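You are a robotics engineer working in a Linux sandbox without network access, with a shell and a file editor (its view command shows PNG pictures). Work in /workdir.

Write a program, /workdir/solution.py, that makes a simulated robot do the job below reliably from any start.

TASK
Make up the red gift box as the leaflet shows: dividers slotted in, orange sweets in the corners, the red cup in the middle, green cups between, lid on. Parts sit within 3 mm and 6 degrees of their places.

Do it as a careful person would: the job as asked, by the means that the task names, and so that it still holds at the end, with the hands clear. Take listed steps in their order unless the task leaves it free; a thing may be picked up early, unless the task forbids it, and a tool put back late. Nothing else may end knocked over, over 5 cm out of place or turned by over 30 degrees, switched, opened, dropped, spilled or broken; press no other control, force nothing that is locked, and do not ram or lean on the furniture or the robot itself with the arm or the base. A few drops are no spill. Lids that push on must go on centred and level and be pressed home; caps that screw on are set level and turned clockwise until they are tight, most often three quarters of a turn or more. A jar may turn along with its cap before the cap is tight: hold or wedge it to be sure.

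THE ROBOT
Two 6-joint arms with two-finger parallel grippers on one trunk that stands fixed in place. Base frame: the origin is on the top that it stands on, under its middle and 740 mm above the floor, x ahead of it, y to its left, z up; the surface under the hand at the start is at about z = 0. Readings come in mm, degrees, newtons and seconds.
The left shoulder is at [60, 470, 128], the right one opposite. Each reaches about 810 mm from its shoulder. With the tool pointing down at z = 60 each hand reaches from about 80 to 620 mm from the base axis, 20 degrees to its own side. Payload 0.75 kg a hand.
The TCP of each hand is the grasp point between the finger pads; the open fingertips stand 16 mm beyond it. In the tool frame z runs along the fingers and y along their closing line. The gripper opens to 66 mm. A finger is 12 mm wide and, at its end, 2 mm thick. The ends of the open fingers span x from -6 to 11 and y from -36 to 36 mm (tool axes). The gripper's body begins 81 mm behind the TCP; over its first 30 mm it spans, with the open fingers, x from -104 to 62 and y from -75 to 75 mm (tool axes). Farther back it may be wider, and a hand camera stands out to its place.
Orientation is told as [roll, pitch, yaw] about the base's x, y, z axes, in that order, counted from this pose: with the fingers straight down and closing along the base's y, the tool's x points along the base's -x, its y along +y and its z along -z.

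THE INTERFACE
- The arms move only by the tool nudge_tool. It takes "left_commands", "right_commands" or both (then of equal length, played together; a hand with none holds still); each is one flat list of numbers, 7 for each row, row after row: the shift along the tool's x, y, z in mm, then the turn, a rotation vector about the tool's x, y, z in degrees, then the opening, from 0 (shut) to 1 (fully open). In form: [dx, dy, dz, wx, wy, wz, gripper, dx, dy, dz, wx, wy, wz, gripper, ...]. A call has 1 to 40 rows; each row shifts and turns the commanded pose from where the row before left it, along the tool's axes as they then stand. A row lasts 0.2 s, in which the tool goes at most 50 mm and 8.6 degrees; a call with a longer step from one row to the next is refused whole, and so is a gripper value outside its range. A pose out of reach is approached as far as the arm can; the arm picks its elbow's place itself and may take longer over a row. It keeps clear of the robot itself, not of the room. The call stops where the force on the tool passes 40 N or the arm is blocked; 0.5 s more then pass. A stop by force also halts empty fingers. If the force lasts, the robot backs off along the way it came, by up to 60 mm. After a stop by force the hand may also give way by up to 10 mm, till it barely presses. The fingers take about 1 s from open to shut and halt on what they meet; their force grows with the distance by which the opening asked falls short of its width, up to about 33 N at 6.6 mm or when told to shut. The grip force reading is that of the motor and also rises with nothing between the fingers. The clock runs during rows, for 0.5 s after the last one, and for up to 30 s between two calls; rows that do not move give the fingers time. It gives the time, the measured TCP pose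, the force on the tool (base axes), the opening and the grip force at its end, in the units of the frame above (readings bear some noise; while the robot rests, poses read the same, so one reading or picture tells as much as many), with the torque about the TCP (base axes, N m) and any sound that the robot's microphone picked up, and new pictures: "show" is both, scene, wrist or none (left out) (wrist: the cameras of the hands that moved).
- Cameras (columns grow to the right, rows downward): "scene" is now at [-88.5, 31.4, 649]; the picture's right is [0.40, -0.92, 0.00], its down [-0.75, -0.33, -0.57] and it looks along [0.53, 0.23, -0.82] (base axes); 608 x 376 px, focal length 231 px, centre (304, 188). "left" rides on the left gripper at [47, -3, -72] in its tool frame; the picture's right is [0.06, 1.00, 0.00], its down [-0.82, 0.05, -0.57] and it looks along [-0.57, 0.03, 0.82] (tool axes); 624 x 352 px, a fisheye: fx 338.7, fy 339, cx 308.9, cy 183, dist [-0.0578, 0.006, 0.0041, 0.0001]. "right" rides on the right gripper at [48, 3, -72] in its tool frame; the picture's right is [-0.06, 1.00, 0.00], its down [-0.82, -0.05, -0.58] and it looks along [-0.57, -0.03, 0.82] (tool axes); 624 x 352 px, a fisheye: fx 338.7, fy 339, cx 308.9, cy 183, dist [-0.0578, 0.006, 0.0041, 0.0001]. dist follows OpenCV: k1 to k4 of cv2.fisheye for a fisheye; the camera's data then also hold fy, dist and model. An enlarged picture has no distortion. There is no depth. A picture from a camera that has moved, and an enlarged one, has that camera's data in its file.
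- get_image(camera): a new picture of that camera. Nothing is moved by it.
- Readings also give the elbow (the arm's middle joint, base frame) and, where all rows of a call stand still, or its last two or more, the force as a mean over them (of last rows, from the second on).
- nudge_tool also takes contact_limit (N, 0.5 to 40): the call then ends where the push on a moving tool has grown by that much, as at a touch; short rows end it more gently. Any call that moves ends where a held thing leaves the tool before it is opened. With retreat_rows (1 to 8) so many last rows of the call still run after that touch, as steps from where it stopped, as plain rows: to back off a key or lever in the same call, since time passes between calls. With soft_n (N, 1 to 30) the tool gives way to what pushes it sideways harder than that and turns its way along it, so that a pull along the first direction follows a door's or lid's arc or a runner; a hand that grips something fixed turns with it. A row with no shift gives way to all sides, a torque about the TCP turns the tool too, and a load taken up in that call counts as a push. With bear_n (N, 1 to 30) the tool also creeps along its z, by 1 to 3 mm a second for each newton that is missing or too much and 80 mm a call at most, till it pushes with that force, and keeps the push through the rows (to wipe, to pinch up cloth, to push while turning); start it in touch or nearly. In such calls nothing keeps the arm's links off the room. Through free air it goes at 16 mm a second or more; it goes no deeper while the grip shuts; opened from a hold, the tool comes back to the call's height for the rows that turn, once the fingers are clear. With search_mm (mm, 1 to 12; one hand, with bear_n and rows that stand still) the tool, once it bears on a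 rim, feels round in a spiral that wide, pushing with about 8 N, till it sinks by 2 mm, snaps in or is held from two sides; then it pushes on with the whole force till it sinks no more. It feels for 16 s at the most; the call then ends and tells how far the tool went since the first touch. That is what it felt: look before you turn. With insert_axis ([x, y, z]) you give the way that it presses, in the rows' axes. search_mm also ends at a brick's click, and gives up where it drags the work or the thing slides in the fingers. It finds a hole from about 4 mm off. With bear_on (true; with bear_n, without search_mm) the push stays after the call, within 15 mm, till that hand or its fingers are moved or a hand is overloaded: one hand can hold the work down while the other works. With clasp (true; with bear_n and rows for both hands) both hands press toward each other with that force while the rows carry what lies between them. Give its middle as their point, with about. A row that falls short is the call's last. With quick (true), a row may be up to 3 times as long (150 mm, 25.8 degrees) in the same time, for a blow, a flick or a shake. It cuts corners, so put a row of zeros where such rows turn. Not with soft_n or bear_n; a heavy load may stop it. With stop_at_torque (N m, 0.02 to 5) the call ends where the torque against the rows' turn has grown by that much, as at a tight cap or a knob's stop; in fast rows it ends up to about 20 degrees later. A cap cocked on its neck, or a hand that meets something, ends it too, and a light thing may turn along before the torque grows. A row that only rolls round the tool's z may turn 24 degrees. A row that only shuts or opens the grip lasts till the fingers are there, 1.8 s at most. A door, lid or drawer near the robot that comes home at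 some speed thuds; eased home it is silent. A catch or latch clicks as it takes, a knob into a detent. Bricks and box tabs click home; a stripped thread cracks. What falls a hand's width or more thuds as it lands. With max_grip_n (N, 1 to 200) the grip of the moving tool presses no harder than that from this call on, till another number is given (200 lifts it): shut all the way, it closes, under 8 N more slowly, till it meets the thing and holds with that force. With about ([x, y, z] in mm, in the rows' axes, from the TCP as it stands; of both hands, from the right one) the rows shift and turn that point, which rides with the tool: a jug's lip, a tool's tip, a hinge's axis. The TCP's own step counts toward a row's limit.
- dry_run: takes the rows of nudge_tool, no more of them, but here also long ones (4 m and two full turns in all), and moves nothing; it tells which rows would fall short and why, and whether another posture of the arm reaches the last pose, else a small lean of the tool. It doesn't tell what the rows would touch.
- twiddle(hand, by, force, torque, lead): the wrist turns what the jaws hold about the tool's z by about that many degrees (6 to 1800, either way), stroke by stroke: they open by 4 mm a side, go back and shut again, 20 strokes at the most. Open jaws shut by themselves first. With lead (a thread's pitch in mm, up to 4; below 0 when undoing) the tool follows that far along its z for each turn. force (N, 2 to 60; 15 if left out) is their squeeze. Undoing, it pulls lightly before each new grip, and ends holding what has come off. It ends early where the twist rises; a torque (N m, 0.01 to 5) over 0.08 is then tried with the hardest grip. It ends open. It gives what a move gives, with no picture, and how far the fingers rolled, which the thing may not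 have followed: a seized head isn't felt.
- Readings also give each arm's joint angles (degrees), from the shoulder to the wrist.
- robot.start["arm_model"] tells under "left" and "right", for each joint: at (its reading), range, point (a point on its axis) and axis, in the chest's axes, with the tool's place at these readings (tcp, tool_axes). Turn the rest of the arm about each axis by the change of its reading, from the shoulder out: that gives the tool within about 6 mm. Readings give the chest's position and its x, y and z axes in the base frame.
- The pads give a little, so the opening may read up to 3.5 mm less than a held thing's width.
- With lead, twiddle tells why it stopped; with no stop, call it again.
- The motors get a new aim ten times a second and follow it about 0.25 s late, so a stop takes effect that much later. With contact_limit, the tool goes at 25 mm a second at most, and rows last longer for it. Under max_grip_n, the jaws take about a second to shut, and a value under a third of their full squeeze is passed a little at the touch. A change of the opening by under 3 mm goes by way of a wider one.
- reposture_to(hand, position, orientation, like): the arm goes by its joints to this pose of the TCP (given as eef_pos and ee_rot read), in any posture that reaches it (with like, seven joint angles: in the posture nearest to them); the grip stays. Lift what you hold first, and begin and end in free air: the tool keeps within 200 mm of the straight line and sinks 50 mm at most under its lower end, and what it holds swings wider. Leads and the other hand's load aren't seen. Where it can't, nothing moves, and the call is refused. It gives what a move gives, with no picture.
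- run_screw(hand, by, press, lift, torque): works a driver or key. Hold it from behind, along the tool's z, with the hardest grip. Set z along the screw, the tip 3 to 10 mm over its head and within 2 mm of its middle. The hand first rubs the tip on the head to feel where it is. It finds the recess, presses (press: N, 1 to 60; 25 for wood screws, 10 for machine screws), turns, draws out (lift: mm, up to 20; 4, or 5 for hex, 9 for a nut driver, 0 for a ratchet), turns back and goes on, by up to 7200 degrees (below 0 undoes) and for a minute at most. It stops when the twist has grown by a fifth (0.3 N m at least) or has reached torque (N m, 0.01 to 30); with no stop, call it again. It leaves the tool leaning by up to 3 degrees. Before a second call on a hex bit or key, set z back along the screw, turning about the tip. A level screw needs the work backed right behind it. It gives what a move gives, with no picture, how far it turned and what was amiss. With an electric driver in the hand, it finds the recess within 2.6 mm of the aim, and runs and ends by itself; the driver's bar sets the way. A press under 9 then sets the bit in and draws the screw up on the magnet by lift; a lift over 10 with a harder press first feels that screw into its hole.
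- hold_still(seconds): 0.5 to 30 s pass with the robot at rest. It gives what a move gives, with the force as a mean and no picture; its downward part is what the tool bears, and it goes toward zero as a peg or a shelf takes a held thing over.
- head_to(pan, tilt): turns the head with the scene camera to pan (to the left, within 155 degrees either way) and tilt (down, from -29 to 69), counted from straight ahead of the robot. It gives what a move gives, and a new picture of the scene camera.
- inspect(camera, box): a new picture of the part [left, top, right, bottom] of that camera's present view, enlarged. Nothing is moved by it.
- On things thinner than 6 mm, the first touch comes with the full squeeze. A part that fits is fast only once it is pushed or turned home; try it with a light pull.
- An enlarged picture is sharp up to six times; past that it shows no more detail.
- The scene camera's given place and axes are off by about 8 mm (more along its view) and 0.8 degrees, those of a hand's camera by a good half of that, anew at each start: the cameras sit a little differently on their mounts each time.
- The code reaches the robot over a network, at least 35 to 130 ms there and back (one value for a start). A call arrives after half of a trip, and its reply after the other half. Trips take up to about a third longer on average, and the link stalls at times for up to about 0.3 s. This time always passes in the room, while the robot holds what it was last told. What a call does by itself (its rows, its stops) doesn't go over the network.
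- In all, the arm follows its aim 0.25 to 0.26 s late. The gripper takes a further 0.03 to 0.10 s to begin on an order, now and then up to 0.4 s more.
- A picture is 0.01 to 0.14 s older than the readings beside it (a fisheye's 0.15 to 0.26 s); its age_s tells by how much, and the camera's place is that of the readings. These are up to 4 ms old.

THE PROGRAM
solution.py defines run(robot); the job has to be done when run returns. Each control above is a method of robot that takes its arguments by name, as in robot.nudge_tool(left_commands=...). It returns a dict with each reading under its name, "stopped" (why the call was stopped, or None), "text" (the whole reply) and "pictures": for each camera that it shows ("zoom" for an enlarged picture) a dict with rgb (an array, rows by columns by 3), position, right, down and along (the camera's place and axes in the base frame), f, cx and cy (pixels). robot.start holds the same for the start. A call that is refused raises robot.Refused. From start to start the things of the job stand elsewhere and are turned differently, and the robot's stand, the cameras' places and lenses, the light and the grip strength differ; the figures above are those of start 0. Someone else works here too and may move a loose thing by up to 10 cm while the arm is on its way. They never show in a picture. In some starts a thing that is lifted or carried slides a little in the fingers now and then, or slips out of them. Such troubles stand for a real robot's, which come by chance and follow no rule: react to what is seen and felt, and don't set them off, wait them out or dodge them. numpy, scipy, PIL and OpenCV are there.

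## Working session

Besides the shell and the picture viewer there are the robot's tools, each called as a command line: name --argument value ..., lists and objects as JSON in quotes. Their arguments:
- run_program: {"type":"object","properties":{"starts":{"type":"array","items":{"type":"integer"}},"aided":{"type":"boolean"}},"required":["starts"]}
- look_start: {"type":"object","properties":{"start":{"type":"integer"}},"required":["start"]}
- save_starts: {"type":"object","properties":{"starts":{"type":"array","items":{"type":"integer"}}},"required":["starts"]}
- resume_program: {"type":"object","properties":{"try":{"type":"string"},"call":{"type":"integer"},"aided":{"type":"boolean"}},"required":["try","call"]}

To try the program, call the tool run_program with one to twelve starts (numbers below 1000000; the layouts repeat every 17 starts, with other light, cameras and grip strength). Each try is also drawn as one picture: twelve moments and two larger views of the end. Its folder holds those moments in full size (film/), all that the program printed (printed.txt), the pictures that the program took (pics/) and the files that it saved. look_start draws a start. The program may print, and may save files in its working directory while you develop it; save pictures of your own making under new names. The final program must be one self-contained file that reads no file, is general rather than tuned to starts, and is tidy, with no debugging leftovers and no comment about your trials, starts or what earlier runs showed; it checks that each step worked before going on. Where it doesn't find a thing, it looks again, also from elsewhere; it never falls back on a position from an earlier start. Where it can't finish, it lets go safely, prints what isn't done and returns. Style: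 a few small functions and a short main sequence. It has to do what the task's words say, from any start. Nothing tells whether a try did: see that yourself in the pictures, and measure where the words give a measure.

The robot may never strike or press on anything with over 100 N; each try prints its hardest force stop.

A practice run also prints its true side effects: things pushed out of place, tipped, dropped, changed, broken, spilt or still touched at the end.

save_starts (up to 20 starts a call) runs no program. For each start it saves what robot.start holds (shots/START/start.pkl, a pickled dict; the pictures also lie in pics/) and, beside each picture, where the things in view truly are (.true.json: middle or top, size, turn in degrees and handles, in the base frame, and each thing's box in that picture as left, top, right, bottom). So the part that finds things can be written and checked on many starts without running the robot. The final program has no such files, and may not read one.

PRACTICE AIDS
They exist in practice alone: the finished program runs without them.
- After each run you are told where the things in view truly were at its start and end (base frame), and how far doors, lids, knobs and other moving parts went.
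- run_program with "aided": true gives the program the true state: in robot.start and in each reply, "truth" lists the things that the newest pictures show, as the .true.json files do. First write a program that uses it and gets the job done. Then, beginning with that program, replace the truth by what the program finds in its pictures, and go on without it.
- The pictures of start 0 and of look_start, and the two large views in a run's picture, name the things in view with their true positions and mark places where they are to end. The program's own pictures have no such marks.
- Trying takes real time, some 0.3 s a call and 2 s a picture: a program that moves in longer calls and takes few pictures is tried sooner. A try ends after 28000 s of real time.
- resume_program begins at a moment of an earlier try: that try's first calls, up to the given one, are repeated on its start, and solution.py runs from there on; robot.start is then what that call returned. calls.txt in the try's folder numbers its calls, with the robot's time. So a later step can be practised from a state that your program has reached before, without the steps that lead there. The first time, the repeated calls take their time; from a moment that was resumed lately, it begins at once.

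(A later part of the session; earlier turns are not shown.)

```bash
cd /workdir && cat src/p4_bench.py src/p5_dividers.py
```

```text
# ---------------------------------------------------------------- the worktop

ON_TABLE = (8, 8, 0.01, 0.01, 0.01, 3)


def square(frame, half, z):
    return carry(frame, grid((-half, half), (-half, half), [z]).reshape(-1, 3))


class Bench:
    """Both arms, the scene camera and the box that they all refer to."""

    def __init__(self, robot):
        self.robot, readings = robot, dict(robot.start)
        self.arms = self.left, self.right = Arm(robot, "left", readings), Arm(robot, "right", readings)
        self.correction, self.box = np.eye(4), None
        self.sweets, self.placed, self.tall, self.spots, self.failures, self.first_views = [], [], [], [], [], []
        picture = robot.head_to(pan=0, tilt=62)["pictures"]["scene"]
        self.scene, self.gains = View(picture), white_balance(picture)

    def view(self, points):
        """The scene camera's picture, enlarged round these points."""
        pixels = self.scene.pixels(carry(inv(self.correction), points)).clip(0, self.scene.size)
        box = [int(value) for value in (*pixels.min(0), *pixels.max(0))]
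        view = View(self.robot.inspect(camera="scene", box=box)["pictures"]["zoom"], self.gains)
        view.frame = self.correction @ view.frame
        return view

    def park(self):
        for arm in self.arms:
            arm.park()

    def surveys(self):
        """Sets of views of the worktop: first the scene camera's, then those of each free hand."""
        yield [self.view(grid(xs, ys, [20]).reshape(-1, 3))
               for xs in ((-70, 260), (230, 640)) for ys in ((-500, 20), (-20, 500))]
        for arm in self.arms:
            if arm.held is None:
                yield from ([view] for view in arm.look_round())

    def find(self, shape, levels=(0,), spread=ON_TABLE, share=0.65):
        """The poses at which the shape shows, one after the other, until there are no more."""
        for views in self.surveys():
            for level in levels:
                for frame in likely_places(views, shape, level, 20):
                    found = fit(views, shape, frame, spread, 8)
                    if found.share > share:
                        yield found.frame
        raise Trouble(f"no fitting {shape.name} is in sight")

    def failures_at(self, frame):
        return sum(norm((hand - frame)[:2, 3]) < 15 for hand in self.failures)

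    def is_outside(self, point):
        return abs(carry(inv(self.box), point)[:2]).max() > BOX_HALF + 10

    def box_view(self):
        """A close view of the box, which also keeps its pose up to date."""
        for _ in range(2):
            view = self.view(square(self.box, 120, RIM_Z))
            found = fit([view], BOX, self.box, ON_TABLE, 12)
            if found.share > 0.3:
                self.box = found.frame
                return view
            moved = next(self.find(BOX, share=0.3))
            self.box = moved @ pose(yaw=90 * round((yaw_of(self.box) - yaw_of(moved)) / 90))
        raise Trouble("the box is not in sight")

    def calibrate(self):
        """Find the box, level the scene camera on it and let each hand see it from several sides."""
        for arm in self.arms:
            arm.find_fingers()
            arm.park()
        loose = (15, 15, 10, 1, 1, 3)
        rough = next(self.find(BOX, spread=loose))
        seen = fit([self.view(square(rough, 120, RIM_Z))], BOX, rough, loose, 25).frame
        self.box = pose((*seen[:2, 3], 0), yaw_of(seen))
        self.correction = self.box @ inv(seen)
        for arm in self.arms:
            heading = np.degrees(np.arctan2(*(self.box[:2, 3] - arm.shoulder[:2])[::-1]))
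            for turn, back, pitch in ((0, 70, 0), (-100, 20, 10), (100, 20, 10), (0, 130, -30)):
                hand = pose(self.box[:3, 3], heading + turn) @ pose((-back, 0, 130), pitch=pitch)
                if arm.reaches(hand):
                    arm.go(hand)
                    self.sight(arm)
            arm.park()

    def sight(self, arm):
        """Tell the arm where its hand truly is, from how its camera sees the box."""
        found = fit([arm.view()], BOX, self.box, (20, 20, 15, 4, 4, 4), 25 if arm.sightings else 60)
        if found.share > 0.55:
            arm.learn(self.box @ inv(found.frame) @ arm.hand)
        return found.share > 0.55



# ---------------------------------------------------------------- dividers

ROCKING = (0.05, 0.05, 5, 0.01, 4, 0.02)


def watch_box(bench):
    """Put the right hand's camera where it sees the box across a corner."""
    bench.left.park()
    bench.box_view()
    post = bench.box @ pose(yaw=62) @ pose((-165, 0, 175), pitch=-35)
    if not bench.right.is_at(post, (25, 25, 25)):
        bench.right.go(post)
    bench.sight(bench.right)


def both_views(bench):
    """The box as the scene camera and the watching hand see it."""
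    above = bench.box_view()
    aside = bench.right.view(carry(bench.box, (0, 0, RIM_Z)), 135)
    found = fit([aside], BOX, bench.box, (3, 3, 3, 0.5, 0.5, 0.5), 12)
    if found.share > 0.3:
        aside.frame = bench.box @ inv(found.frame) @ aside.frame
    return [above, aside]


def end_offsets(divider, place):
    """How far the ends of a divider's lower edge are from where they would be at this place."""
    ends = DIVIDER_HALF * [(1, 0, -1), (-1, 0, -1)]
    return carry(inv(place) @ divider, ends) - ends


def find_divider(bench, upward):
    for rough in bench.find(DIVIDER, [RACK_Z]):
        if bench.is_outside(rough[:3, 3]):
            view = bench.view(square(rough, 75, 14))
            divider, share = max((fit([view], DIVIDER, rough @ pose((shift, 0, 0)), ON_TABLE, 20)
                                  for shift in sorted(range(-40, 41, 8), key=abs)), key=lambda result: result.share)
            if share > 0.7 and notches_up(view, divider) == upward:
                return divider @ pose(yaw=180)


def take_divider(arm, divider):
    hold = pose((0, 0, -1), pitch=-15)
    arm.go(raised(divider @ hold, 50))
    found = fit([arm.view()], DIVIDER, divider, (8, 8, 1, 0.3, 0.3, 3), 40)
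    if found.share < 0.6:
        raise Trouble("the divider is no longer where it was")
    arm.grip(22)
    arm.settle(found.frame @ hold, (2, 1, 2))
    if not arm.take(found.frame, (1, 6)):
        raise Trouble("the fingers missed the divider")
    arm.lift(45)


def see_held(bench, shape, spread):
    """See where the divider is in the fingers, in which it may have rocked."""
    arm, views = bench.left, both_views(bench)
    found = max((fit(views, shape, arm.load @ pose(pitch=rock), spread, 12) for rock in (0, -5, 5, -10, 10)),
                key=lambda result: result.share)
    if found.share < 0.25:
        raise Trouble("the divider is not where the fingers should hold it")
    arm.held = inv(arm.hand) @ found.frame


def line_up(bench, slot):
    """Hold the divider just over its grooves."""
    arm = bench.left
    for _ in range(4):
        see_held(bench, LIFTED_DIVIDER, (6, 6, 6, 1, 4, 3))
        above = raised(bench.box @ slot, RIM_Z - FLOOR_Z + 3.5)
        if (abs(end_offsets(arm.load, above)) < (0.6, 1.4, 2.5)).all():
            return
        arm.settle(above @ inv(arm.held), (0.45, 0.8, 1.5))


def slide_in(bench, slot):
    """Slide the held divider down its grooves. An end that catches tips it: then draw it out and aim afresh."""
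    arm, shift = bench.left, -0.3
    arm.go(raised(bench.box @ slot, 60) @ inv(arm.held))
    for _ in range(6):
        line_up(bench, slot @ pose((shift, 0, 0)))
        for height in (40, 33, 16, -2):
            arm.sink((arm.load - slot)[2, 3] - height)
            see_held(bench, SLOTTED_DIVIDER, ROCKING)
            ends = end_offsets(arm.load, bench.box @ slot)[:, 2]
            if np.ptp(ends) > 7:
                break
        if ends.max() < 10:
            return arm.let_go()
        shift = -0.6 * np.sign(ends[0] - ends[1])
        arm.lift(56 - ends.min())
    raise Trouble("the divider does not go into its grooves")


def is_slotted(bench, slot):
    watch_box(bench)
    found = fit(both_views(bench), SLOTTED_DIVIDER, bench.box @ slot, (0.05, 0.3, 3, 0.01, 1, 0.1), 8)
    return found.share > 0.4 and abs(end_offsets(found.frame, bench.box @ slot)).max() < 3


def put_divider(bench, slot, upward):
    """Fill this slot with a divider whose notches point up, or down."""
    if is_slotted(bench, slot):
        return
    if bench.left.held is None:
        take_divider(bench.left, find_divider(bench, upward))
    slide_in(bench, slot)
    if not is_slotted(bench, slot):
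        raise Trouble("the divider is not seated")
```

```bash
cd /workdir && cat src/p6_sweets.py
```

```text
# ---------------------------------------------------------------- sweets

LEAN = 22.0
SWEET_FORCE = 10
WIDE = 56.0
UPRIGHT = (0.01, 0.01, 0.01)
FINGER_POINTS = np.array([(x * (5 + 0.3 * up), y * (3 + 0.5 * up), up)
                          for up in (0, 4, 8, 13, 20, 30, 40, 50, 60) for x in (-1, 1) for y in (-1, 1)])
BODY_POINTS = np.array([(x, y * half, z) for y in (-1, -0.5, 0, 0.5, 1)
                        for x, half, z in ((104, 35, 97), (65, 35, 97), (30, 75, 97), (0, 75, 82), (-30, 75, 97),
                                           (-62, 15, 82), (104, 35, 160), (0, 40, 240))])

FILLING_ORDER = [(RED_CUP, 0, 0), (GREEN_CUP, 1, 0), (GREEN_CUP, 0, 1), (GREEN_CUP, 0, -1), (GREEN_CUP, -1, 0),
                 (LADDU, 1, 1), (LADDU, 1, -1), (LADDU, -1, 1), (LADDU, -1, -1)]

Grasp = namedtuple("Grasp", "score arm sweet hold", defaults=[-np.inf, None, None, None])


def sweet_hold(kind, yaw, lean):
    """The hand's pose on a sweet that stands at the origin."""
    if kind is LADDU:
        return pose((0, 0, 19.5), yaw, lean) @ pose((-2, 0, 0))
    return pose((0, 0, 23), yaw, lean)


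def loose_sweets(bench, views):
    """The kind and pose of each sweet that stands outside the box, but for places where grasps have failed twice."""
    for frame in likely_places(views, ANY_SWEET, 2, 45):
        view = central_view(views, frame[:3, 3])
        kind = kind_of_sweet(view, frame)
        if kind and bench.is_outside(frame[:3, 3]):
            found = fit([view], kind, frame, (8, 8, 1, *UPRIGHT), 10)
            if found.share > (0.35 if kind is GREEN_CUP else 0.52) and bench.failures_at(found.frame) < 2:
                yield kind, found.frame


def free_spots(views):
    """Bare places on the worktop between the robot and the box."""
    for spot in grid(range(90, 200, 25), range(-180, 151, 30), [0]).reshape(-1, 3):
        view = central_view(views, spot)
        if view.shows(spot) and view.part(wood, spot, 35) > 0.985:
            yield pose(spot)


def take_stock(bench, views):
    bench.first_views = bench.first_views or views
    bench.sweets = [*loose_sweets(bench, views), *((kind, bench.box @ cell) for kind, cell in bench.placed)]
    bench.spots = list(free_spots(views))
    bench.tall = [place for place in tall_things(views) if bench.is_outside(place)
                  and all(distance(pose(place), sweet) > 40 for _, sweet in bench.sweets)]


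def cell_at(x, y):
    return pose((x * CELL_PITCH, y * CELL_PITCH, FLOOR_Z))


def cell_under(bench, sweet):
    return cell_at(*np.round(middle_of(inv(bench.box) @ sweet)[:2] / CELL_PITCH).clip(-1, 1))


def room_at_box(bench, points, sweet):
    """How near these points come to the box or, for a sweet inside it, to its walls and the dividers round its cell."""
    local = carry(inv(bench.box), points)
    across, height = abs(local[:, :2]).max(1), local[:, 2]
    if bench.is_outside(middle_of(sweet)):
        return np.maximum(across - BOX_HALF, height - RIM_Z).min()
    in_cell = abs(local[:, :2] - cell_under(bench, sweet)[:2, 3]).max(1)
    return min(np.maximum(LINING_HALF - across, height - RIM_Z).min(),
               np.maximum(GROOVE - DIVIDER_HALF[1] - in_cell, height - FLOOR_Z - 2 * DIVIDER_HALF[2]).min())


def room_for(bench, hand, sweet, opening):
    """How near the hand comes to the worktop, the box, the mast, the arms' bases, tall things and other sweets."""
    points = carry(hand, np.vstack([FINGER_POINTS + np.sign(FINGER_POINTS) * (0, opening / 2, 0), BODY_POINTS]))
    posts = np.array([(0, 0, 45, 700), *((*arm.shoulder[:2], 115, 200) for arm in bench.arms),
                      *((*place[:2], 18, 118) for place in bench.tall),
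                      *((*other[:2, 3], 23, 42) for _, other in bench.sweets if other is not sweet)])[:, None]
    to_posts = np.maximum(norm(points[:, :2] - posts[..., :2], axis=2) - posts[..., 2], points[:, 2] - posts[..., 3])
    return min(to_posts.min(), room_at_box(bench, points, sweet), points[:, 2].min())


def grasp_score(bench, arm, hand, sweet, opening):
    """The room round the hand, less marks for being out beyond the work and for being like a grasp that failed."""
    if not arm.reaches(hand, raised(hand, TRAVEL_Z - 20)):
        return -np.inf
    work = np.vstack([square(bench.box, BOX_HALF, 0), [(120, -300, 0), (120, 300, 0), (400, -250, 0)]])
    work = cv2.convexHull(work[:, :2].astype(np.float32))
    beyond = [max(0, -cv2.pointPolygonTest(work, point[:2].tolist(), True)) for point in carry(hand, BODY_POINTS)]
    repeats = sum(norm(untwist(inv(hand) @ failure)) < 40 for failure in bench.failures)
    marks = 0.1 * np.mean(beyond) + 0.01 * abs(arm.joints_for(hand)[5]) + 6 * repeats
    return min(room_for(bench, hand, sweet, opening), 14) - marks


def best_grasp(bench, arms, kind, sweets, lean):
    holds = [sweet_hold(kind, yaw, lean) for yaw in range(0, 360, 15)]
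    grasps = [Grasp(grasp_score(bench, arm, sweet @ hold, sweet, WIDE), arm, sweet, hold)
              for arm, sweet, hold in product(arms, sweets, holds)]
    return max([Grasp(), *grasps], key=lambda grasp: grasp.score)


def best_relay(bench, takers, kind, sweets):
    """A score, and the grasps with which a hand picks a sweet up and sets it down where a taker can grip it well."""
    takes, best = [best_grasp(bench, takers, kind, [spot], LEAN) for spot in bench.spots], (-np.inf, None, None)
    for arm, lean in product(bench.arms, (0, 11, 22, 33, 44)):
        pick = best_grasp(bench, [arm], kind, sweets, lean)
        for take in takes:
            if min(pick.score, take.score) > best[0]:
                put = best_grasp(bench, [arm], kind, [take.sweet], lean)
                score = min(pick.score, put.score, take.score) + (put.score + take.score - 28 - abs(lean - LEAN)) / 10
                best = max(best, (score, pick, put), key=lambda relay: relay[0])
    return best


def grip_sweet(arm, sweet, hand, opening, narrowest=34.9):
    """Grip the sweet and tell whether the fingers have it at its widest part."""
    arm.grip(opening)
    arm.settle(backed_off(hand, 20), (1.5, 1.5, 4))
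    arm.settle(hand, (1.2, 1.5, 1.2))
    if arm.take(sweet, (narrowest, 46), SWEET_FORCE):
        arm.held[1, 3] = 0
        return True
    arm.let_go(opening - arm.gap)
    return False


def take_sweet(bench, kind, grasp):
    _, arm, sweet, hold = grasp
    bench.failures.append(sweet @ hold)
    for lower in (0, 3):
        arm.go(raised(sweet @ hold, 38))
        sweet, share = fit([arm.view()], kind, sweet, (10, 10, 4, *UPRIGHT), 50)
        if share < (0.55 if kind is LADDU else 0.45):
            raise Trouble(f"the {kind.name} does not stand where it was seen")
        if grip_sweet(arm, sweet, raised(sweet @ hold, -lower), WIDE):
            bench.failures.pop()
            return arm
    raise Trouble(f"the fingers missed the {kind.name}")


def set_down(kind, grasp):
    arm, hand = grasp.arm, grasp.sweet @ grasp.hold
    body = body_of(kind, arm.held)
    arm.go(raised(hand, 12 - carry(hand, body)[:, 2].min()))
    arm.sink(carry(arm.hand, body)[:, 2].min() + 1)
    arm.let_go()


def fallen_sweet(bench, kind, views):
    """The pose of what looks most like a sweet of this kind that was not there at first and is not accounted for."""
    def is_unknown(frame):
        return all(norm(middle_of(frame) - middle_of(sweet)) > 30 for _, sweet in bench.sweets)

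    before, best, top = dict(zip(views, bench.first_views)), None, 0.15
    changed = ANY_SWEET._replace(colour=lambda view: ramp(abs(view.rgb - before[view].rgb).max(2), 10, 40))
    cells = [bench.box @ cell_at(x, y) for _, x, y in FILLING_ORDER]
    for frame in filter(is_unknown, [*cells, *likely_places(views, changed, 4, 8 + 2 * len(bench.placed))]):
        view = central_view(views, frame[:3, 3])
        sweet, share = fit_tipped([view], kind, frame, (18, 18, 4), 180)
        gain = share - max(0.1, likeness(before[view], kind, frame)(sweet))
        gain -= 0.05 * bench.failures_at(pose(middle_of(sweet)))
        if gain > top and is_unknown(sweet):
            best, top = sweet, gain
    return best


def tipped_grasp(bench, arm, kind, sweet):
    """A grasp on a fallen sweet and its opening: with room, square on, deep, and fit for turning it upright."""
    def weigh(yaw, pitch, roll, depth):
        turn = pose(middle_of(sweet), yaw, pitch, roll)
        body = body_of(kind, inv(turn) @ sweet)
        touched = [body[across > across.max() - 1] for across in (body[:, 1], -body[:, 1])]
        first, second = (spot.mean(0) for spot in touched)
        hand = turn @ pose((*(first + second)[:2] / 2, min(spot[:, 2].max() for spot in touched) - 4 - depth))
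        opening = np.ptp(body[:, 1]) + 3
        score = grasp_score(bench, arm, hand, sweet, opening)
        to_turn = np.degrees(np.arccos(hand[:3, 2] @ sweet[:3, 2]))
        marks = 0.3 * norm((first - second)[::2]) + 0.1 * max(0, to_turn - 50) + 6 * abs(hand[:3, 1] @ sweet[:3, 2])
        score += 2 * min(0, room_for(bench, hand, sweet, opening)) + 0.6 * depth - 0.05 * abs(roll) - marks
        return Grasp(max(score, -100), arm, sweet, inv(sweet) @ hand), opening

    return weigh(*search(lambda trial: weigh(*trial)[0].score, (180, 50, 30, 7))[1])


def views_round(bench, arm, sweet, yaw):
    """Close pictures of a sweet: the scene camera's, then this hand's from both sides and from this direction."""
    views = [bench.view(square(pose(middle_of(sweet)), 55, 0))]
    for turn in (-90, 90, 0):
        for lean in (LEAN, 0, -LEAN):
            post = pose(middle_of(sweet), yaw + turn, lean) @ pose((-35, 0, 95))
            if arm.reaches(post) and room_for(bench, post, sweet, FULL_GAP) > 12:
                arm.go(post)
                bench.sight(arm)
                views.append(arm.view(middle_of(sweet), 55))
                break
    return views


def take_fallen(bench, kind, sweet):
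    """Grip a fallen sweet. Tell with which arm, and the sweet's pose."""
    bench.failures.append(pose(middle_of(sweet)))
    _, arm, _, hold = max((tipped_grasp(bench, arm, kind, sweet)[0] for arm in bench.arms), key=lambda g: g.score)
    views = views_round(bench, arm, sweet, yaw_of(sweet @ hold))
    sweet, share = fit_tipped(views, kind, raised(sweet, 15), (25, 25, 25), 180)
    (score, _, _, hold), opening = tipped_grasp(bench, arm, kind, sweet)
    if share < 0.25 or score < -60:
        raise Trouble(f"no fallen {kind.name} can be gripped there")
    opening += np.clip(room_for(bench, sweet @ hold, sweet, opening), 0, 12)
    arm.grip(opening)
    arm.go(backed_off(sweet @ hold, 28))
    seen = fit_tipped([*views, arm.view()], kind, sweet, (8, 8, 8), 5).frame
    if not grip_sweet(arm, seen, seen @ hold, opening, 27):
        bench.failures[-1] = sweet @ hold
        raise Trouble(f"the fingers missed the fallen {kind.name}")
    bench.failures.clear()
    return arm, sweet


def recover(bench, kind, sweet):
    """Draw a fallen sweet away from its cell's sides or else set it on a bare spot, turned toward upright."""
    arm, sweet = take_fallen(bench, kind, sweet)
    to_middle = middle_of(bench.box @ cell_under(bench, sweet)) - middle_of(sweet)
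    if 5 < norm(to_middle[:2]) < 15 and abs(to_middle[2]) < 8:
        arm.line(*[pose((*to_middle[:2], 3)) @ arm.hand] * 3)
        return arm.let_go(6)
    lean = np.degrees(np.arctan2(-arm.held[0, 2], arm.held[2, 2]))
    put = best_grasp(bench, [arm], kind, bench.spots, np.clip(lean, -50, 44))
    if put.arm is None:
        raise Trouble(f"there is no bare spot for the fallen {kind.name}")
    set_down(kind, put)


def fetch_sweet(bench, kind, takers):
    """Let a taker grip the handiest sweet of this kind and tell which, or else first put one where a taker can."""
    for number, views in enumerate(bench.surveys()):
        take_stock(bench, views)
        sweets = [frame for its_kind, frame in bench.sweets if its_kind is kind]
        if number == 0 and len(sweets) < sum(its_kind is kind for its_kind, _, _ in FILLING_ORDER):
            fallen = fallen_sweet(bench, kind, views)
            if fallen is not None:
                return recover(bench, kind, fallen)
        sweets = [frame for frame in sweets if bench.is_outside(frame[:3, 3])]
        direct = best_grasp(bench, takers, kind, sweets, LEAN)
        if sweets and direct.score < 6:
            score, pick, put = best_relay(bench, takers, kind, sweets)
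            if score > direct.score + 6:
                take_sweet(bench, kind, pick)
                return set_down(kind, put)
        if direct.arm:
            return take_sweet(bench, kind, direct)
    bench.failures.clear()
    raise Trouble(f"no {kind.name} is in sight and in reach")


def cell_hold(arm, kind, box, cell):
    """The hand's pose on a sweet in this cell: fingers on a diagonal, leaning away from the walls."""
    yaws = [yaw for yaw in (45, 135, 225, 315) if carry(pose(yaw=-yaw), cell[:3, 3])[0] <= -0.5 * norm(cell[:2, 3])]
    for skew in (0, 5, -5, 10, -10):
        holds = [sweet_hold(kind, yaw + skew, LEAN) for yaw in yaws]
        holds = [hold for hold in holds if arm.reaches(box @ cell @ hold, raised(box @ cell @ hold, TRAVEL_Z - 25))]
        if holds:
            return min(holds, key=lambda hold: abs(arm.joints_for(box @ cell @ hold)[5]))
    return None


def cell_opening(kind):
    return 42.5 if kind is LADDU else 45


def above_dividers(hand, box, kind):
    """The hand, raised so far that the opened fingers have room in a cell's corners."""
    return raised(hand, max(0, box[2, 3] + cell_opening(kind) - 14.5 - hand[2, 3]))


def see_box(bench, arm):
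    """A picture from the hand's camera, and the box's pose as this hand sees it."""
    view, hand = arm.view(), arm.hand
    box, share = fit([view], DIVIDED_BOX, bench.box, (5, 5, 4, 0.7, 0.7, 1), 25)
    if share < 0.4:
        raise Trouble("the hand does not see the box")
    arm.learn(bench.box @ inv(box) @ hand)
    view.frame = arm.hand @ arm.mount
    return view, arm.hand @ inv(hand) @ box


def offset_in_cell(view, kind, place):
    """How far from its place a sweet stands; infinite if no upright one shows there."""
    found = fit([view], kind, place, (4, 4, 1, *UPRIGHT), 25)
    if kind is LADDU:
        found = fit([view], LADDU_CASE, found.frame, (1, 1, 1, *UPRIGHT))
    upright = found.share + likeness(view, kind, place)(found.frame) > (1.15 if kind is LADDU else 0.7)
    return (inv(place) @ found.frame)[:2, 3] if upright else np.inf


def lower_sweet(bench, arm, kind, cell, hold):
    view, box = see_box(bench, arm)
    sweet, share = fit([view], kind, arm.load, (4, 4, 3, *UPRIGHT), 25)
    if share < 0.3:
        raise Trouble(f"the {kind.name} does not sit upright in the fingers")
    hand = box @ cell @ hold
    hand[:3, 3] += (raised(box @ cell, 2) - hand @ inv(arm.hand) @ sweet)[:3, 3]
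    hand = above_dividers(hand, box, kind)
    arm.settle(raised(hand, 30), (1.5, 1.5, 3))
    arm.settle(hand, (0.8, 1, 2))
    arm.let_go(max(4, cell_opening(kind) - arm.gap))


def set_in_cell(bench, arm, kind, cell):
    """Set the sweet down in its cell and take it up again while it is a little off. Tell whether it ends in place."""
    hold = cell_hold(arm, kind, bench.box, cell)
    arm.go(raised(bench.box @ cell @ hold, 58))
    for allowed in (1.7, 1.7, 2, 2.3, 2.6):
        if arm.held is not None:
            lower_sweet(bench, arm, kind, cell, hold)
        view, box = see_box(bench, arm)
        off = offset_in_cell(view, kind, box @ cell)
        if not allowed < norm(off) < 6:
            return norm(off) <= allowed
        sweet = box @ cell @ pose((*off, 0))
        if grip_sweet(arm, sweet, above_dividers(sweet @ hold, box, kind), cell_opening(kind)):
            arm.lift(50)
    raise Trouble(f"the {kind.name} does not stay in the middle of its cell")


def put_sweet(bench, kind, cell):
    for _ in range(7):
        clear_hands(bench)
        filled = bench.box_view().part(fried, carry(bench.box @ cell, (0, 0, 28)), 9) > 0.5
        takers = [arm for arm in bench.arms if cell_hold(arm, kind, bench.box, cell) is not None]
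        for arm in takers[:1] if filled else []:
            if set_in_cell(bench, arm, kind, cell):
                return bench.placed.append((kind, cell))
            arm.park()
        arm = fetch_sweet(bench, kind, takers)
        if arm and set_in_cell(bench, arm, kind, cell):
            return bench.placed.append((kind, cell))
    raise Trouble(f"no hand can bring the {kind.name} to its cell")
```

```bash
cd /workdir && cat src/p7_lid.py src/p8_main.py; cat dev/rec.py dev/x_drop2.py dev/x_cfg.py; cat dev/ed.py
```

```text
# ---------------------------------------------------------------- lid

def knob_hold(arm, lid, box):
    """A hold on the knob, in the lid's frame, with which the hand reaches both the lid and the box."""
    for hold in (pose((0, 0, 17), yaw, pitch) for pitch in (0, -12, -24) for yaw in (-45, -90, 0)):
        if arm.reaches(*(raised(place @ hold, height) for place in (lid, box) for height in (0, TRAVEL_Z - 17))):
            return hold
    raise Trouble("the lid is out of reach")


def take_lid(bench, lid):
    arm = bench.left
    hold = knob_hold(arm, lid, bench.box)
    arm.go(raised(lid @ hold, 80))
    found = fit([arm.view()], LID, lid, (10, 10, 4, 1, 1, 3), 40)
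    if found.share < 0.5:
        raise Trouble("the lid is no longer where it was")
    arm.grip(36)
    arm.settle(found.frame @ hold, (1, 1.5, 2))
    if not arm.take(found.frame, (8, 22)):
        raise Trouble("the fingers missed the knob")


def see_lid(bench, lid):
    views = [bench.view(square(bench.box, 120, RIM_Z)), bench.right.view(carry(bench.box, (0, 0, RIM_Z)), 135)]
    found = fit(views, LID, lid, (6, 6, 6, 3, 3, 3), 25)
    if found.share < 0.35:
        raise Trouble("the lid is not in sight over the box")
    return found.frame


def corner_offsets(lid, place):
    return abs(square(inv(place) @ lid, BOX_HALF, 0) - square(pose(), BOX_HALF, 0)).max(0)


def lower_lid(bench, seat):
    """Hold the lid centred and level just over the rim, then press it home."""
    arm, above = bench.left, raised(seat, LID_RIB + 5)
    arm.go(raised(above, 14) @ inv(arm.held))
    for _ in range(4):
        arm.held = inv(arm.hand) @ see_lid(bench, arm.load)
        if (corner_offsets(arm.load, above) < (1.1, 1.1, 3)).all():
            break
        arm.settle(above @ inv(arm.held), (0.7, 0.8, 1.5))
    arm.sink(arm.load[2, 3] - seat[2, 3] + 4)
    arm.let_go(19)


def put_lid(bench):
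    watch_box(bench)
    if bench.left.held is None:
        take_lid(bench, next(bench.find(LID, (0, RIM_Z), share=0.75)))
    seat = raised(bench.box, RIM_Z - LID_RIB)
    lower_lid(bench, seat)
    bench.left.park()
    lid = see_lid(bench, seat)
    if norm((lid - seat)[:2, 3]) > 2.2 or corner_offsets(lid, seat)[2] > 3:
        take_lid(bench, lid)
        raise Trouble("the lid is not seated")

# ---------------------------------------------------------------- the job

def steps():
    """What there is to do, in the leaflet's order: a name, a function and its arguments."""
    yield "finding the box", Bench.calibrate, ()
    for yaw, side in ((-90, -1), (-90, 1), (0, -1), (0, 1)):
        yield "divider", put_divider, (pose(yaw=yaw) @ pose((0, side * GROOVE, FLOOR_Z + DIVIDER_HALF[2])), yaw != 0)
    for kind, x, y in FILLING_ORDER:
        yield kind.name, put_sweet, (kind, cell_at(x, y))
    yield "lid", put_lid, ()


def attempt(bench, name, step, arguments):
    """Try a step until it works, clearing the view between the tries."""
    for _ in range(7):
        try:
            for arm in bench.arms:
                if arm.held is None and arm.opening < FULL_GAP:
                    arm.let_go(5)
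            step(bench, *arguments)
            return True
        except (Trouble, bench.robot.Refused) as trouble:
            print(f"{name}: {trouble}")
    return False


def clear_hands(bench):
    for arm in bench.arms:
        arm.put_back()
    bench.park()


def run(robot):
    bench = Bench(robot)
    to_do = list(steps())
    while to_do and attempt(bench, *to_do[0]):
        del to_do[0]
    attempt(bench, "hands", clear_hands, ())
    if to_do:
        print("Not done:", ", ".join(name for name, _, _ in to_do))


# ======================= development recorder (not part of the final program)
import sys as _sys, pickle as _pickle, traceback as _tb, time as _time
np.set_printoptions(linewidth=200, formatter={'float': '{:.1f}'.format})
_LOGF = None
_REC = None
def LOG(*a):
    print(f"[{len(_REC.calls)}]", *a, file=_LOGF, flush=True)
class _Recorder:
    def __init__(s, robot):
        s._robot, s.start, s.Refused, s.calls = robot, robot.start, robot.Refused, []
        if 'left' not in s.start['pictures'] or 'right' not in s.start['pictures']:
            global _REC; _REC = s; rs = {c: s.get_image(camera=c) for c in ('left', 'right')}
            s.start = {**s.start, **s.hold_still(seconds=0.5), 'pictures': {c: r['pictures'][c] for c, r in rs.items()}}
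    def __getattr__(s, name):
        def call(**kw):
            try:
                r = getattr(s._robot, name)(**kw)
            except s.Refused as e:
                s.calls.append((name, kw, str(e))); LOG('REFUSED', name, str(e)); raise
            s.calls.append((name, kw, _strip(r)))
            for p in (r.get('pictures') or {}).values(): p['call'] = len(s.calls)
            extra = [l for l in r.get('text', '').split('\n') if not l.startswith(('left_', 'right_', 'time_s', 'chest', 'head pan', 'taken', 'stops so far', 'stopped in', 'left joints allow', 'right joints allow')) and 'times; it has' not in l and l.strip()]
            if extra: LOG('NOTE', name, extra)
            return r
        return call
def _strip(r):
    r = dict(r); r['pictures'] = {c: {k: v for k, v in p.items() if k != 'rgb'} for c, p in (r.get('pictures') or {}).items()}
    return r
_main = run
def run(robot):
    global _LOGF, _REC
    _LOGF = open('log.txt', 'w'); _REC = _Recorder(robot); t0 = _time.time(); c0 = _time.process_time()
    try:
        _main(_REC)
    except Exception:
        LOG(''.join(l for l in _tb.format_exc().splitlines(True) if '~' not in l and '^^' not in l)); print('CRASH', _tb.format_exc()[-150:])
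    finally:
        LOG('real', round(_time.time() - t0), 'cpu', round(_time.process_time() - c0))
        _pickle.dump((_strip(robot.start), _REC.calls), open('rec.pkl', 'wb'))
_fit = fit; _FITS = []; _vinit = View.__init__
def _vinit2(s, picture, gains=1.0, *a):
    _vinit(s, picture, gains, *a); s.call, s.gains = picture.get('call', 0), gains
View.__init__ = _vinit2
_NAMES = {'box': 'red gift box', 'lid': 'window lid', 'divider': 'gold divider', 'red cup': 'cup of fried coils', 'green cup': 'cup of fried rings', 'orange sweet': 'orange laddu'}
def _true(shape, frame):
    T = _REC.calls[-1][2].get('truth') if isinstance(_REC.calls[-1][2], dict) else None
    ts = [t for t in T or [] if t['name'] == _NAMES.get(shape.name)]
    if not ts: return ''
    t = min(ts, key=lambda t: norm(t['centre'] - frame[:3, 3]))
    return 'true %d %d %d y%d t%d' % (*t['centre'], t['yaw'], t['tilt'])
def fit(views, shape, guess, spread, reach=0):
    f = _fit(views, shape, guess, spread, reach)
    quiet = shape is FINGERS or _sys._getframe(1).f_code.co_name in ('loose_sweets', 'both_views', 'box_view', '<genexpr>')
    if len(views) < 4:
        if not quiet or (shape is BOX and f.share < .4): LOG('  fit#%d' % len(_FITS), shape.name, '%.2f' % f.share, untwist(inv(guess) @ f.frame), 'at', f.frame[:3, 3], _true(shape, f.frame))
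        _FITS.append(([k for k, v in globals().items() if v is shape][0], guess, spread, reach, f.frame, [(v.call, v.gains, v.frame, v.fingers) for v in views]))
        _pickle.dump(_FITS, open('fits.pkl', 'wb'))
    return f
if 'end_offsets' in globals():
    _eo = end_offsets
    def end_offsets(*a):
        r = _eo(*a); LOG('    ends', *r); return r
_settle = Arm.settle
def _settle2(s, hand, *a, **k):
    n = len(_REC.calls); r = _settle(s, hand, *a, **k); LOG('    settle', len(_REC.calls) - n, (s.hand - hand)[:3, 3], 'at', hand[:3, 3]); return r
Arm.settle = _settle2
_grip = Arm.grip
def _grip2(s, o, *a):
    _grip(s, o, *a)
    if o == 0: LOG('    grip', s.side, s.gap)
Arm.grip = _grip2
if 'loose_sweets' in globals():
    _ls = loose_sweets
    def loose_sweets(*a):
        r = list(_ls(*a)); LOG('  sweets', *['%s%d,%d' % (x[0].name[0], *x[1][:2, 3]) for x in r]); return r
_bprint = print
def print(*a, **k):
    if 'file' in k: _bprint(*a, **k)
    else: LOG('PRINT', *a)
_steps = steps
def steps():
    L = list(_steps()); return L[:1] + L[1 + globals().get('SKIP', 0):]
_attempt = attempt
def attempt(b, *s):
    LOG('STEP', s[0], *[x[:2, 3] for x in s[2] if isinstance(x, np.ndarray)]); return _attempt(b, *s)
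_clear = clear_hands
def clear_hands(b):
    _clear(b); b.robot.get_image(camera='scene')
_ft = fit_tipped
def fit_tipped(views, kind, guess, shift, turn):
    f = _ft(views, kind, guess, shift, turn); m = middle_of(f.frame)
    if len(views) > 1 or f.share > 0.5: LOG('  tip#%d' % len(_FITS), kind.name[0], len(views), '%.2f' % f.share, m, 'tilt %d' % np.degrees(np.arccos(f.frame[2, 2])), _true(kind, pose(m)) if len(views) > 1 else '')
    _FITS.append(([k for k, v in globals().items() if v is kind][0], guess, shift, turn, f.frame, [(v.call, v.gains, v.frame, v.fingers) for v in views])); _pickle.dump(_FITS, open('fits.pkl', 'wb'))
    return f
_tg = tipped_grasp
def tipped_grasp(bench, arm, kind, sweet):
    g, op = _tg(bench, arm, kind, sweet); h = sweet @ g.hold
    LOG('  PLAN', arm.side, 'score %.1f room %.1f' % (g.score, room_for(bench, h, sweet, op)), 'lean %d' % np.degrees(np.arctan2(-g.hold[2, 0], g.hold[2, 2])), 'hand', Rotation.from_matrix(h[:3, :3]).as_euler('ZYX', degrees=True), 'op %d' % op, 'mid in hand', middle_of(inv(g.hold)), 'in box', middle_of(inv(bench.box) @ sweet))
    return g, op

_rng = np.random.default_rng(); _dropped = []; _sic = set_in_cell
def set_in_cell(bench, arm, kind, cell):
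    """practice only: the first sweet for each cell is dropped at a random row of its way"""
    if arm.held is None or len(bench.placed) in _dropped: return _sic(bench, arm, kind, cell)
    _dropped.append(len(bench.placed)); play = arm.play; hand = bench.box @ cell @ cell_hold(arm, kind, bench.box, cell)
    def cut(path, **k):
        out = np.array([abs((inv(bench.box) @ arm.hand_at(j, arm.errors))[:2, 3]).max() for j in path])
        rows = np.flatnonzero(out > 150) if _rng.random() > INSIDE else np.flatnonzero(out < 125)
        i = _rng.choice(rows) if len(rows) else 0
        tools = [arm.forward(j) for j in [arm.aim, *path[:i + 3]]]
        rows = [[*untwist(inv(a) @ b), 0 if n < i else 1] for n, (a, b) in enumerate(zip(tools, tools[1:]))]
        arm.readings.update(arm.robot.nudge_tool(**{arm.side + "_commands": np.ravel(rows[:40]).tolist()})); arm.held = None; arm.opening = FULL_GAP; arm.restart(); play([arm.aim] * 2)
    arm.lift(TRAVEL_Z + EXTRA - arm.hand[2, 3]); arm.play = cut
    try: arm.swing(raised(hand, TRAVEL_Z - hand[2, 3]))
    finally: del arm.play
    raise Trouble('DROPPED')
def put_lid(bench): pass
SKIP=0; INSIDE=0.6; EXTRA=10
class F:
    def __init__(s,name): import glob; s.p=glob.glob(f'/workdir/src/{name}*')[0] if '/' not in name else name; s.t=open(s.p).read()
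    def rep(s,a,b):
        assert s.t.count(a)==1,(s.t.count(a),a)
        s.t=s.t.replace(a,b); open(s.p,'w').write(s.t); return s
    def cut(s,a,b,new):
        i=s.t.index(a); j=s.t.index(b,i) if b else len(s.t); s.t=s.t[:i]+new+s.t[j:]; open(s.p,'w').write(s.t); return s
```

```bash
cd /workdir && awk -F'[][]' '$2>=480 && $2<=580' runs/030_start200/log.txt | cut -c1-220
```

```text
[484]   sweets g84,-285 g499,-375 o236,-320 o295,-177 o297,-256 o87,-117
[484]   tip#503 g 1 0.58 [385.9 -114.8 19.1] tilt 76 
[484]   tip#509 g 1 0.56 [388.1 -121.5 18.1] tilt 99 
[484]   PLAN left score -13.9 room -2.4 lean 59 hand [-78.5 -23.6 27.1] op 47 mid in hand [-4.2 0.3 8.4] in box [36.4 -112.9 19.1]
[484]   PLAN right score 2.9 room 8.0 lean -94 hand [101.7 -16.8 -12.4] op 43 mid in hand [-1.9 1.0 5.7] in box [36.4 -112.9 19.1]
[487]   fit#510 box 0.91 [2.9 2.7 -0.5 0.4 -0.4 0.3] at [338.7 -4.1 -0.5] true 340 2 26 y-83 t0
[490]   fit#511 box 0.96 [-1.2 -0.5 -0.6 -0.5 0.4 0.1] at [335.1 -7.8 -0.6] true 340 2 26 y-83 t0
[493]   fit#512 box 0.94 [4.8 1.0 -1.7 -0.6 -1.9 -0.3] at [340.9 -5.5 -1.7] true 340 2 26 y-83 t0
[494]   tip#513 g 4 0.65 [384.6 -118.6 19.0] tilt 97 true 389 -108 20 y27 t82
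[494]   PLAN right score 4.4 room 12.2 lean -114 hand [96.9 -16.8 0.0] op 43 mid in hand [-1.7 1.0 6.1] in box [34.7 -116.4 19.0]
[498]   tip#514 g 5 0.74 [384.8 -118.1 21.5] tilt 93 true 389 -108 20 y27 t82
[500]     settle 1 [-0.2 0.6 -2.9] at [385.1 -114.1 36.4]
[501]     settle 1 [-0.5 -0.1 -1.0] at [385.2 -114.1 16.4]
[502]     grip right 40.0
[519]   sweets g84,-285 g499,-375 o236,-320 o295,-177 o297,-256 o87,-117
[519]   tip#532 g 1 0.81 [105.0 121.1 19.1] tilt 81 
[519]   PLAN left score 12.3 room 14.0 lean 79 hand [-38.9 -2.1 -0.7] op 43 mid in hand [8.6 0.0 4.3] in box [-214.3 154.9 19.1]
[519]   PLAN right score 8.6 room 14.0 lean -104 hand [141.1 -22.4 0.1] op 43 mid in hand [-8.4 0.0 6.8] in box [-214.3 154.9 19.1]
[522]   fit#542 box 1.00 [-1.3 0.6 1.2 -1.0 0.5 -0.3] at [334.9 -6.8 1.2] true 340 2 26 y-83 t0
[525]   fit#543 box 0.97 [-2.5 0.4 0.5 0.3 -0.4 -0.3] at [333.7 -7.0 0.5] true 340 2 26 y-83 t0
[528]   fit#544 box 0.00 [-0.0 -0.0 0.0 0.0 -0.0 -0.0] at [336.2 -7.2 0.0] true 340 2 26 y-83 t0
[529]   tip#545 g 4 0.75 [106.2 118.8 19.0] tilt 80 true 111 129 20 y81 t82
[529]   PLAN left score 11.6 room 13.9 lean 62 hand [-35.4 -18.1 -0.2] op 43 mid in hand [7.7 0.0 1.2] in box [-213.4 152.5 19.1]
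[533]   tip#546 g 5 0.65 [106.4 119.3 18.6] tilt 77 true 111 129 20 y81 t82
[536]     settle 2 [-1.2 -1.0 1.6] at [100.7 123.5 35.4]
[537]     settle 1 [-0.6 -0.4 0.5] at [100.6 123.5 15.4]
[538]     grip left 40.8
[548] NOTE nudge_tool ['left hand out of reach, approached as far as the arm can: row 2 (row 2: joint 4, 6 at its end (1 is at the shoulder); short by 14.0 mm and 3.0 degrees)']
[549] PRINT green cup: the hand fell short of its aim
[550] NOTE nudge_tool ['left hand out of reach, approached as far as the arm can: row 2 (row 2: joint 4, 6 at its end (1 is at the shoulder); short by 8.0 mm and 4.0 degrees)']
[551] PRINT green cup: the hand fell short of its aim
[552] NOTE nudge_tool ['left hand out of reach, approached as far as the arm can: row 2 (row 2: joint 4, 6 at its end (1 is at the shoulder); short by 8.0 mm and 3.0 degrees)']
[553] PRINT green cup: the hand fell short of its aim
[554] NOTE nudge_tool ['left hand out of reach, approached as far as the arm can: row 2 (row 2: joint 4, 6 at its end (1 is at the shoulder); short by 8.0 mm and 3.0 degrees)']
[555] PRINT green cup: the hand fell short of its aim
[556] NOTE nudge_tool ['left hand out of reach, approached as far as the arm can: row 2 (row 2: joint 4, 6 at its end (1 is at the shoulder); short by 8.0 mm and 3.0 degrees)']
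[557] PRINT green cup: the hand fell short of its aim
[558] NOTE nudge_tool ['left hand out of reach, approached as far as the arm can: row 1 (row 1: joint 4, 6 at its end (1 is at the shoulder); short by 8.0 mm and 3.0 degrees)']
[559] PRINT green cup: the hand fell short of its aim
[559] STEP hands
[560] NOTE nudge_tool ['left hand out of reach, approached as far as the arm can: row 1 (row 1: joint 4, 6 at its end (1 is at the shoulder); short by 8.0 mm and 3.0 degrees)']
[561] PRINT hands: the hand fell short of its aim
[562] NOTE nudge_tool ['left hand out of reach, approached as far as the arm can: row 1 (row 1: joint 4, 6 at its end (1 is at the shoulder); short by 9.0 mm and 3.0 degrees)']
[563] PRINT hands: the hand fell short of its aim
[564] NOTE nudge_tool ['left hand out of reach, approached as far as the arm can: row 1 (row 1: joint 4, 6 at its end (1 is at the shoulder); short by 9.0 mm and 3.0 degrees)']
[565] PRINT hands: the hand fell short of its aim
[566] NOTE nudge_tool ['left hand out of reach, approached as far as the arm can: row 1 (row 1: joint 4, 6 at its end (1 is at the shoulder); short by 7.0 mm and 3.0 degrees)']
[567] PRINT hands: the hand fell short of its aim
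[568] NOTE nudge_tool ['left hand out of reach, approached as far as the arm can: row 1 (row 1: joint 4, 6 at its end (1 is at the shoulder); short by 9.0 mm and 3.0 degrees)']
[569] PRINT hands: the hand fell short of its aim
[570] NOTE nudge_tool ['left hand out of reach, approached as far as the arm can: row 1 (row 1: joint 4, 6 at its end (1 is at the shoulder); short by 9.0 mm and 3.0 degrees)']
[571] PRINT hands: the hand fell short of its aim
[572] NOTE nudge_tool ['left hand out of reach, approached as far as the arm can: row 1 (row 1: joint 4, 6 at its end (1 is at the shoulder); short by 7.0 mm and 3.0 degrees)']
[573] PRINT hands: the hand fell short of its aim
[573] PRINT Not done: green cup, green cup, green cup, orange sweet, orange sweet, orange sweet, orange sweet, lid
[573] real 966 cpu 120
```

```bash
cd /workdir && awk -F'[][]' '$2>=960 && $2<=1030' runs/030_start199/log.txt | cut -c1-220; cat dev/lib.py; cat dev/show.py
```

```text
[961]   fit#788 box 0.90 [-0.1 0.1 -0.9 -0.0 0.2 0.1] at [312.2 -6.3 -0.9] true 317 8 26 y93 t0
[961]   fit#789 orange sweet 0.93 [-0.9 -1.9 0.3 0.0 -0.0 0.0] at [373.4 -64.4 6.2] true 378 -49 25 y9 t0
[961]   fit#790 orange sweet 0.98 [-0.5 0.2 0.3 -0.0 -0.0 0.0] at [372.9 -64.2 6.5] true 378 -49 25 y9 t0
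[963]     settle 1 [0.4 -0.7 2.1] at [374.3 -65.5 48.0]
[965]     settle 2 [0.7 -0.5 0.2] at [374.3 -65.5 28.0]
[966]     grip left 35.7
[968]   fit#791 box 0.81 [0.4 -0.2 1.6 -0.3 -0.2 -0.1] at [312.8 -6.6 1.7] true 317 8 26 y93 t0
[968]   fit#792 orange sweet 0.85 [0.7 -0.4 -0.5 0.0 0.0 -0.0] at [372.4 -63.2 45.0] true 378 -49 66 y9 t1
[970]     settle 2 [-0.4 -0.6 0.6] at [375.7 -64.1 60.5]
[971]     settle 1 [0.0 -1.1 0.6] at [375.7 -64.1 30.5]
[975]   fit#793 box 0.88 [0.1 0.1 -0.8 -0.0 -0.1 0.1] at [312.4 -6.3 -0.8] true 317 8 26 y93 t0
[975]   fit#794 orange sweet 0.97 [-0.4 -1.1 -0.3 0.0 -0.0 -0.0] at [373.8 -63.6 5.8] true 379 -49 25 y9 t0
[975]   fit#795 orange sweet 0.97 [-0.5 0.2 0.2 -0.0 -0.0 0.0] at [373.3 -63.4 6.0] true 379 -49 25 y9 t0
[975] STEP orange sweet [-59.0 59.0]
[985]   sweets
[992]   sweets
[992]   sweets
[992]   sweets
[999]   sweets
[999]   sweets
[999]   sweets
[999] PRINT orange sweet: no orange sweet is in sight and in reach
[1005]   sweets
[1012]   sweets
[1012]   sweets
[1012]   sweets
[1019]   sweets
[1019]   sweets
[1019]   sweets
[1019] PRINT orange sweet: no orange sweet is in sight and in reach
[1025]   sweets
import sys,pickle,json,glob,os
import numpy as np
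from PIL import Image
src=''.join(open(f).read() for f in sorted(glob.glob('/workdir/src/p*.py')))
exec(src)
np.set_printoptions(suppress=True, precision=1, linewidth=200)
def load(run):
    st,calls=pickle.load(open(glob.glob(f'/workdir/runs/{run}*/rec.pkl')[0],'rb'))
    return st,calls
class Run:
    """pic(n): picture returned by call n (1-based; 0 = start)"""
    def __init__(s,run):
        s.dir=glob.glob(f'/workdir/runs/{run}')[0]; s.start,s.calls=pickle.load(open(s.dir+'/rec.pkl','rb'))
        for c in s.start['pictures']:
            f=f'{s.dir}/pics/000_{c}.png'
            if os.path.exists(f): s.start['pictures'][c]['rgb']=np.array(Image.open(f))[...,:3]
    def pic(s,n,cam=None):
        ps=s.calls[n-1][2]['pictures']; cam=cam or list(ps)[0]
        ns=[i+1 for i,c in enumerate(s.calls) if isinstance(c[2],dict) and cam in c[2]['pictures']]
        fs=sorted((f for f in glob.glob(f'{s.dir}/pics/*_{cam}.png') if '/000_' not in f),key=lambda f:int(os.path.basename(f).split('_')[0]))
        return dict(ps[cam],rgb=np.array(Image.open(fs[ns.index(n)+len(fs)-len(ns)]))[...,:3])
    def shots(s,camera): return [i+1 for i,c in enumerate(s.calls) if c[1].get('camera')==camera]
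def save(im,name='a'): Image.fromarray(np.clip(im,0,255).astype(np.uint8)).save(f'/workdir/dev/{name}.png')
def tile(ims,cols=2):
    ims=[np.dstack([i*255]*3) if i.ndim==2 else i for i in ims]
    h=max(i.shape[0] for i in ims); w=max(i.shape[1] for i in ims); rows=(len(ims)+cols-1)//cols
    o=np.zeros((rows*h,cols*w,3))
    for k,i in enumerate(ims): o[k//cols*h:k//cols*h+i.shape[0],k%cols*w:k%cols*w+i.shape[1]]=i[...,:3]
    return o
def draw(v,items,im=None):
    im=v.rgb.copy() if im is None else im
    for shape,F in items:
        o=shape.outline(carry(inv(F),v.frame[:3,3])); P=carry(F,o[:,0])
        for u in v.pixels(P)[v.shows(P)]: cv2.circle(im,tuple(int(x) for x in np.round(u*16)),10,(0,255,255),-1,cv2.LINE_AA,4)
    return im
def getfit(R,k):
    name,guess,spread,reach,F,vs=pickle.load(open(R.dir+'/fits.pkl','rb'))[k]
    return [View(R.pic(c),g,fr,fi) for c,g,fr,fi in vs],globals()[name],guess,spread,reach,F
# show.py RUN cols scale fitnumbers... (or cN for the picture of call N)
exec(open('/workdir/dev/lib.py').read())
R=Run(sys.argv[1]); ims=[]
for k in sys.argv[4:]:
    if k[0]=='c': ims.append(R.pic(int(k[1:]))['rgb']); continue
    vs,sh,g,sp,re,F=getfit(R,int(k)); ims+=[draw(v,[(sh,F)]) for v in vs]
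sc=float(sys.argv[3]); save(cv2.resize(tile(ims,int(sys.argv[2])),None,fx=sc,fy=sc,interpolation=cv2.INTER_AREA))
```

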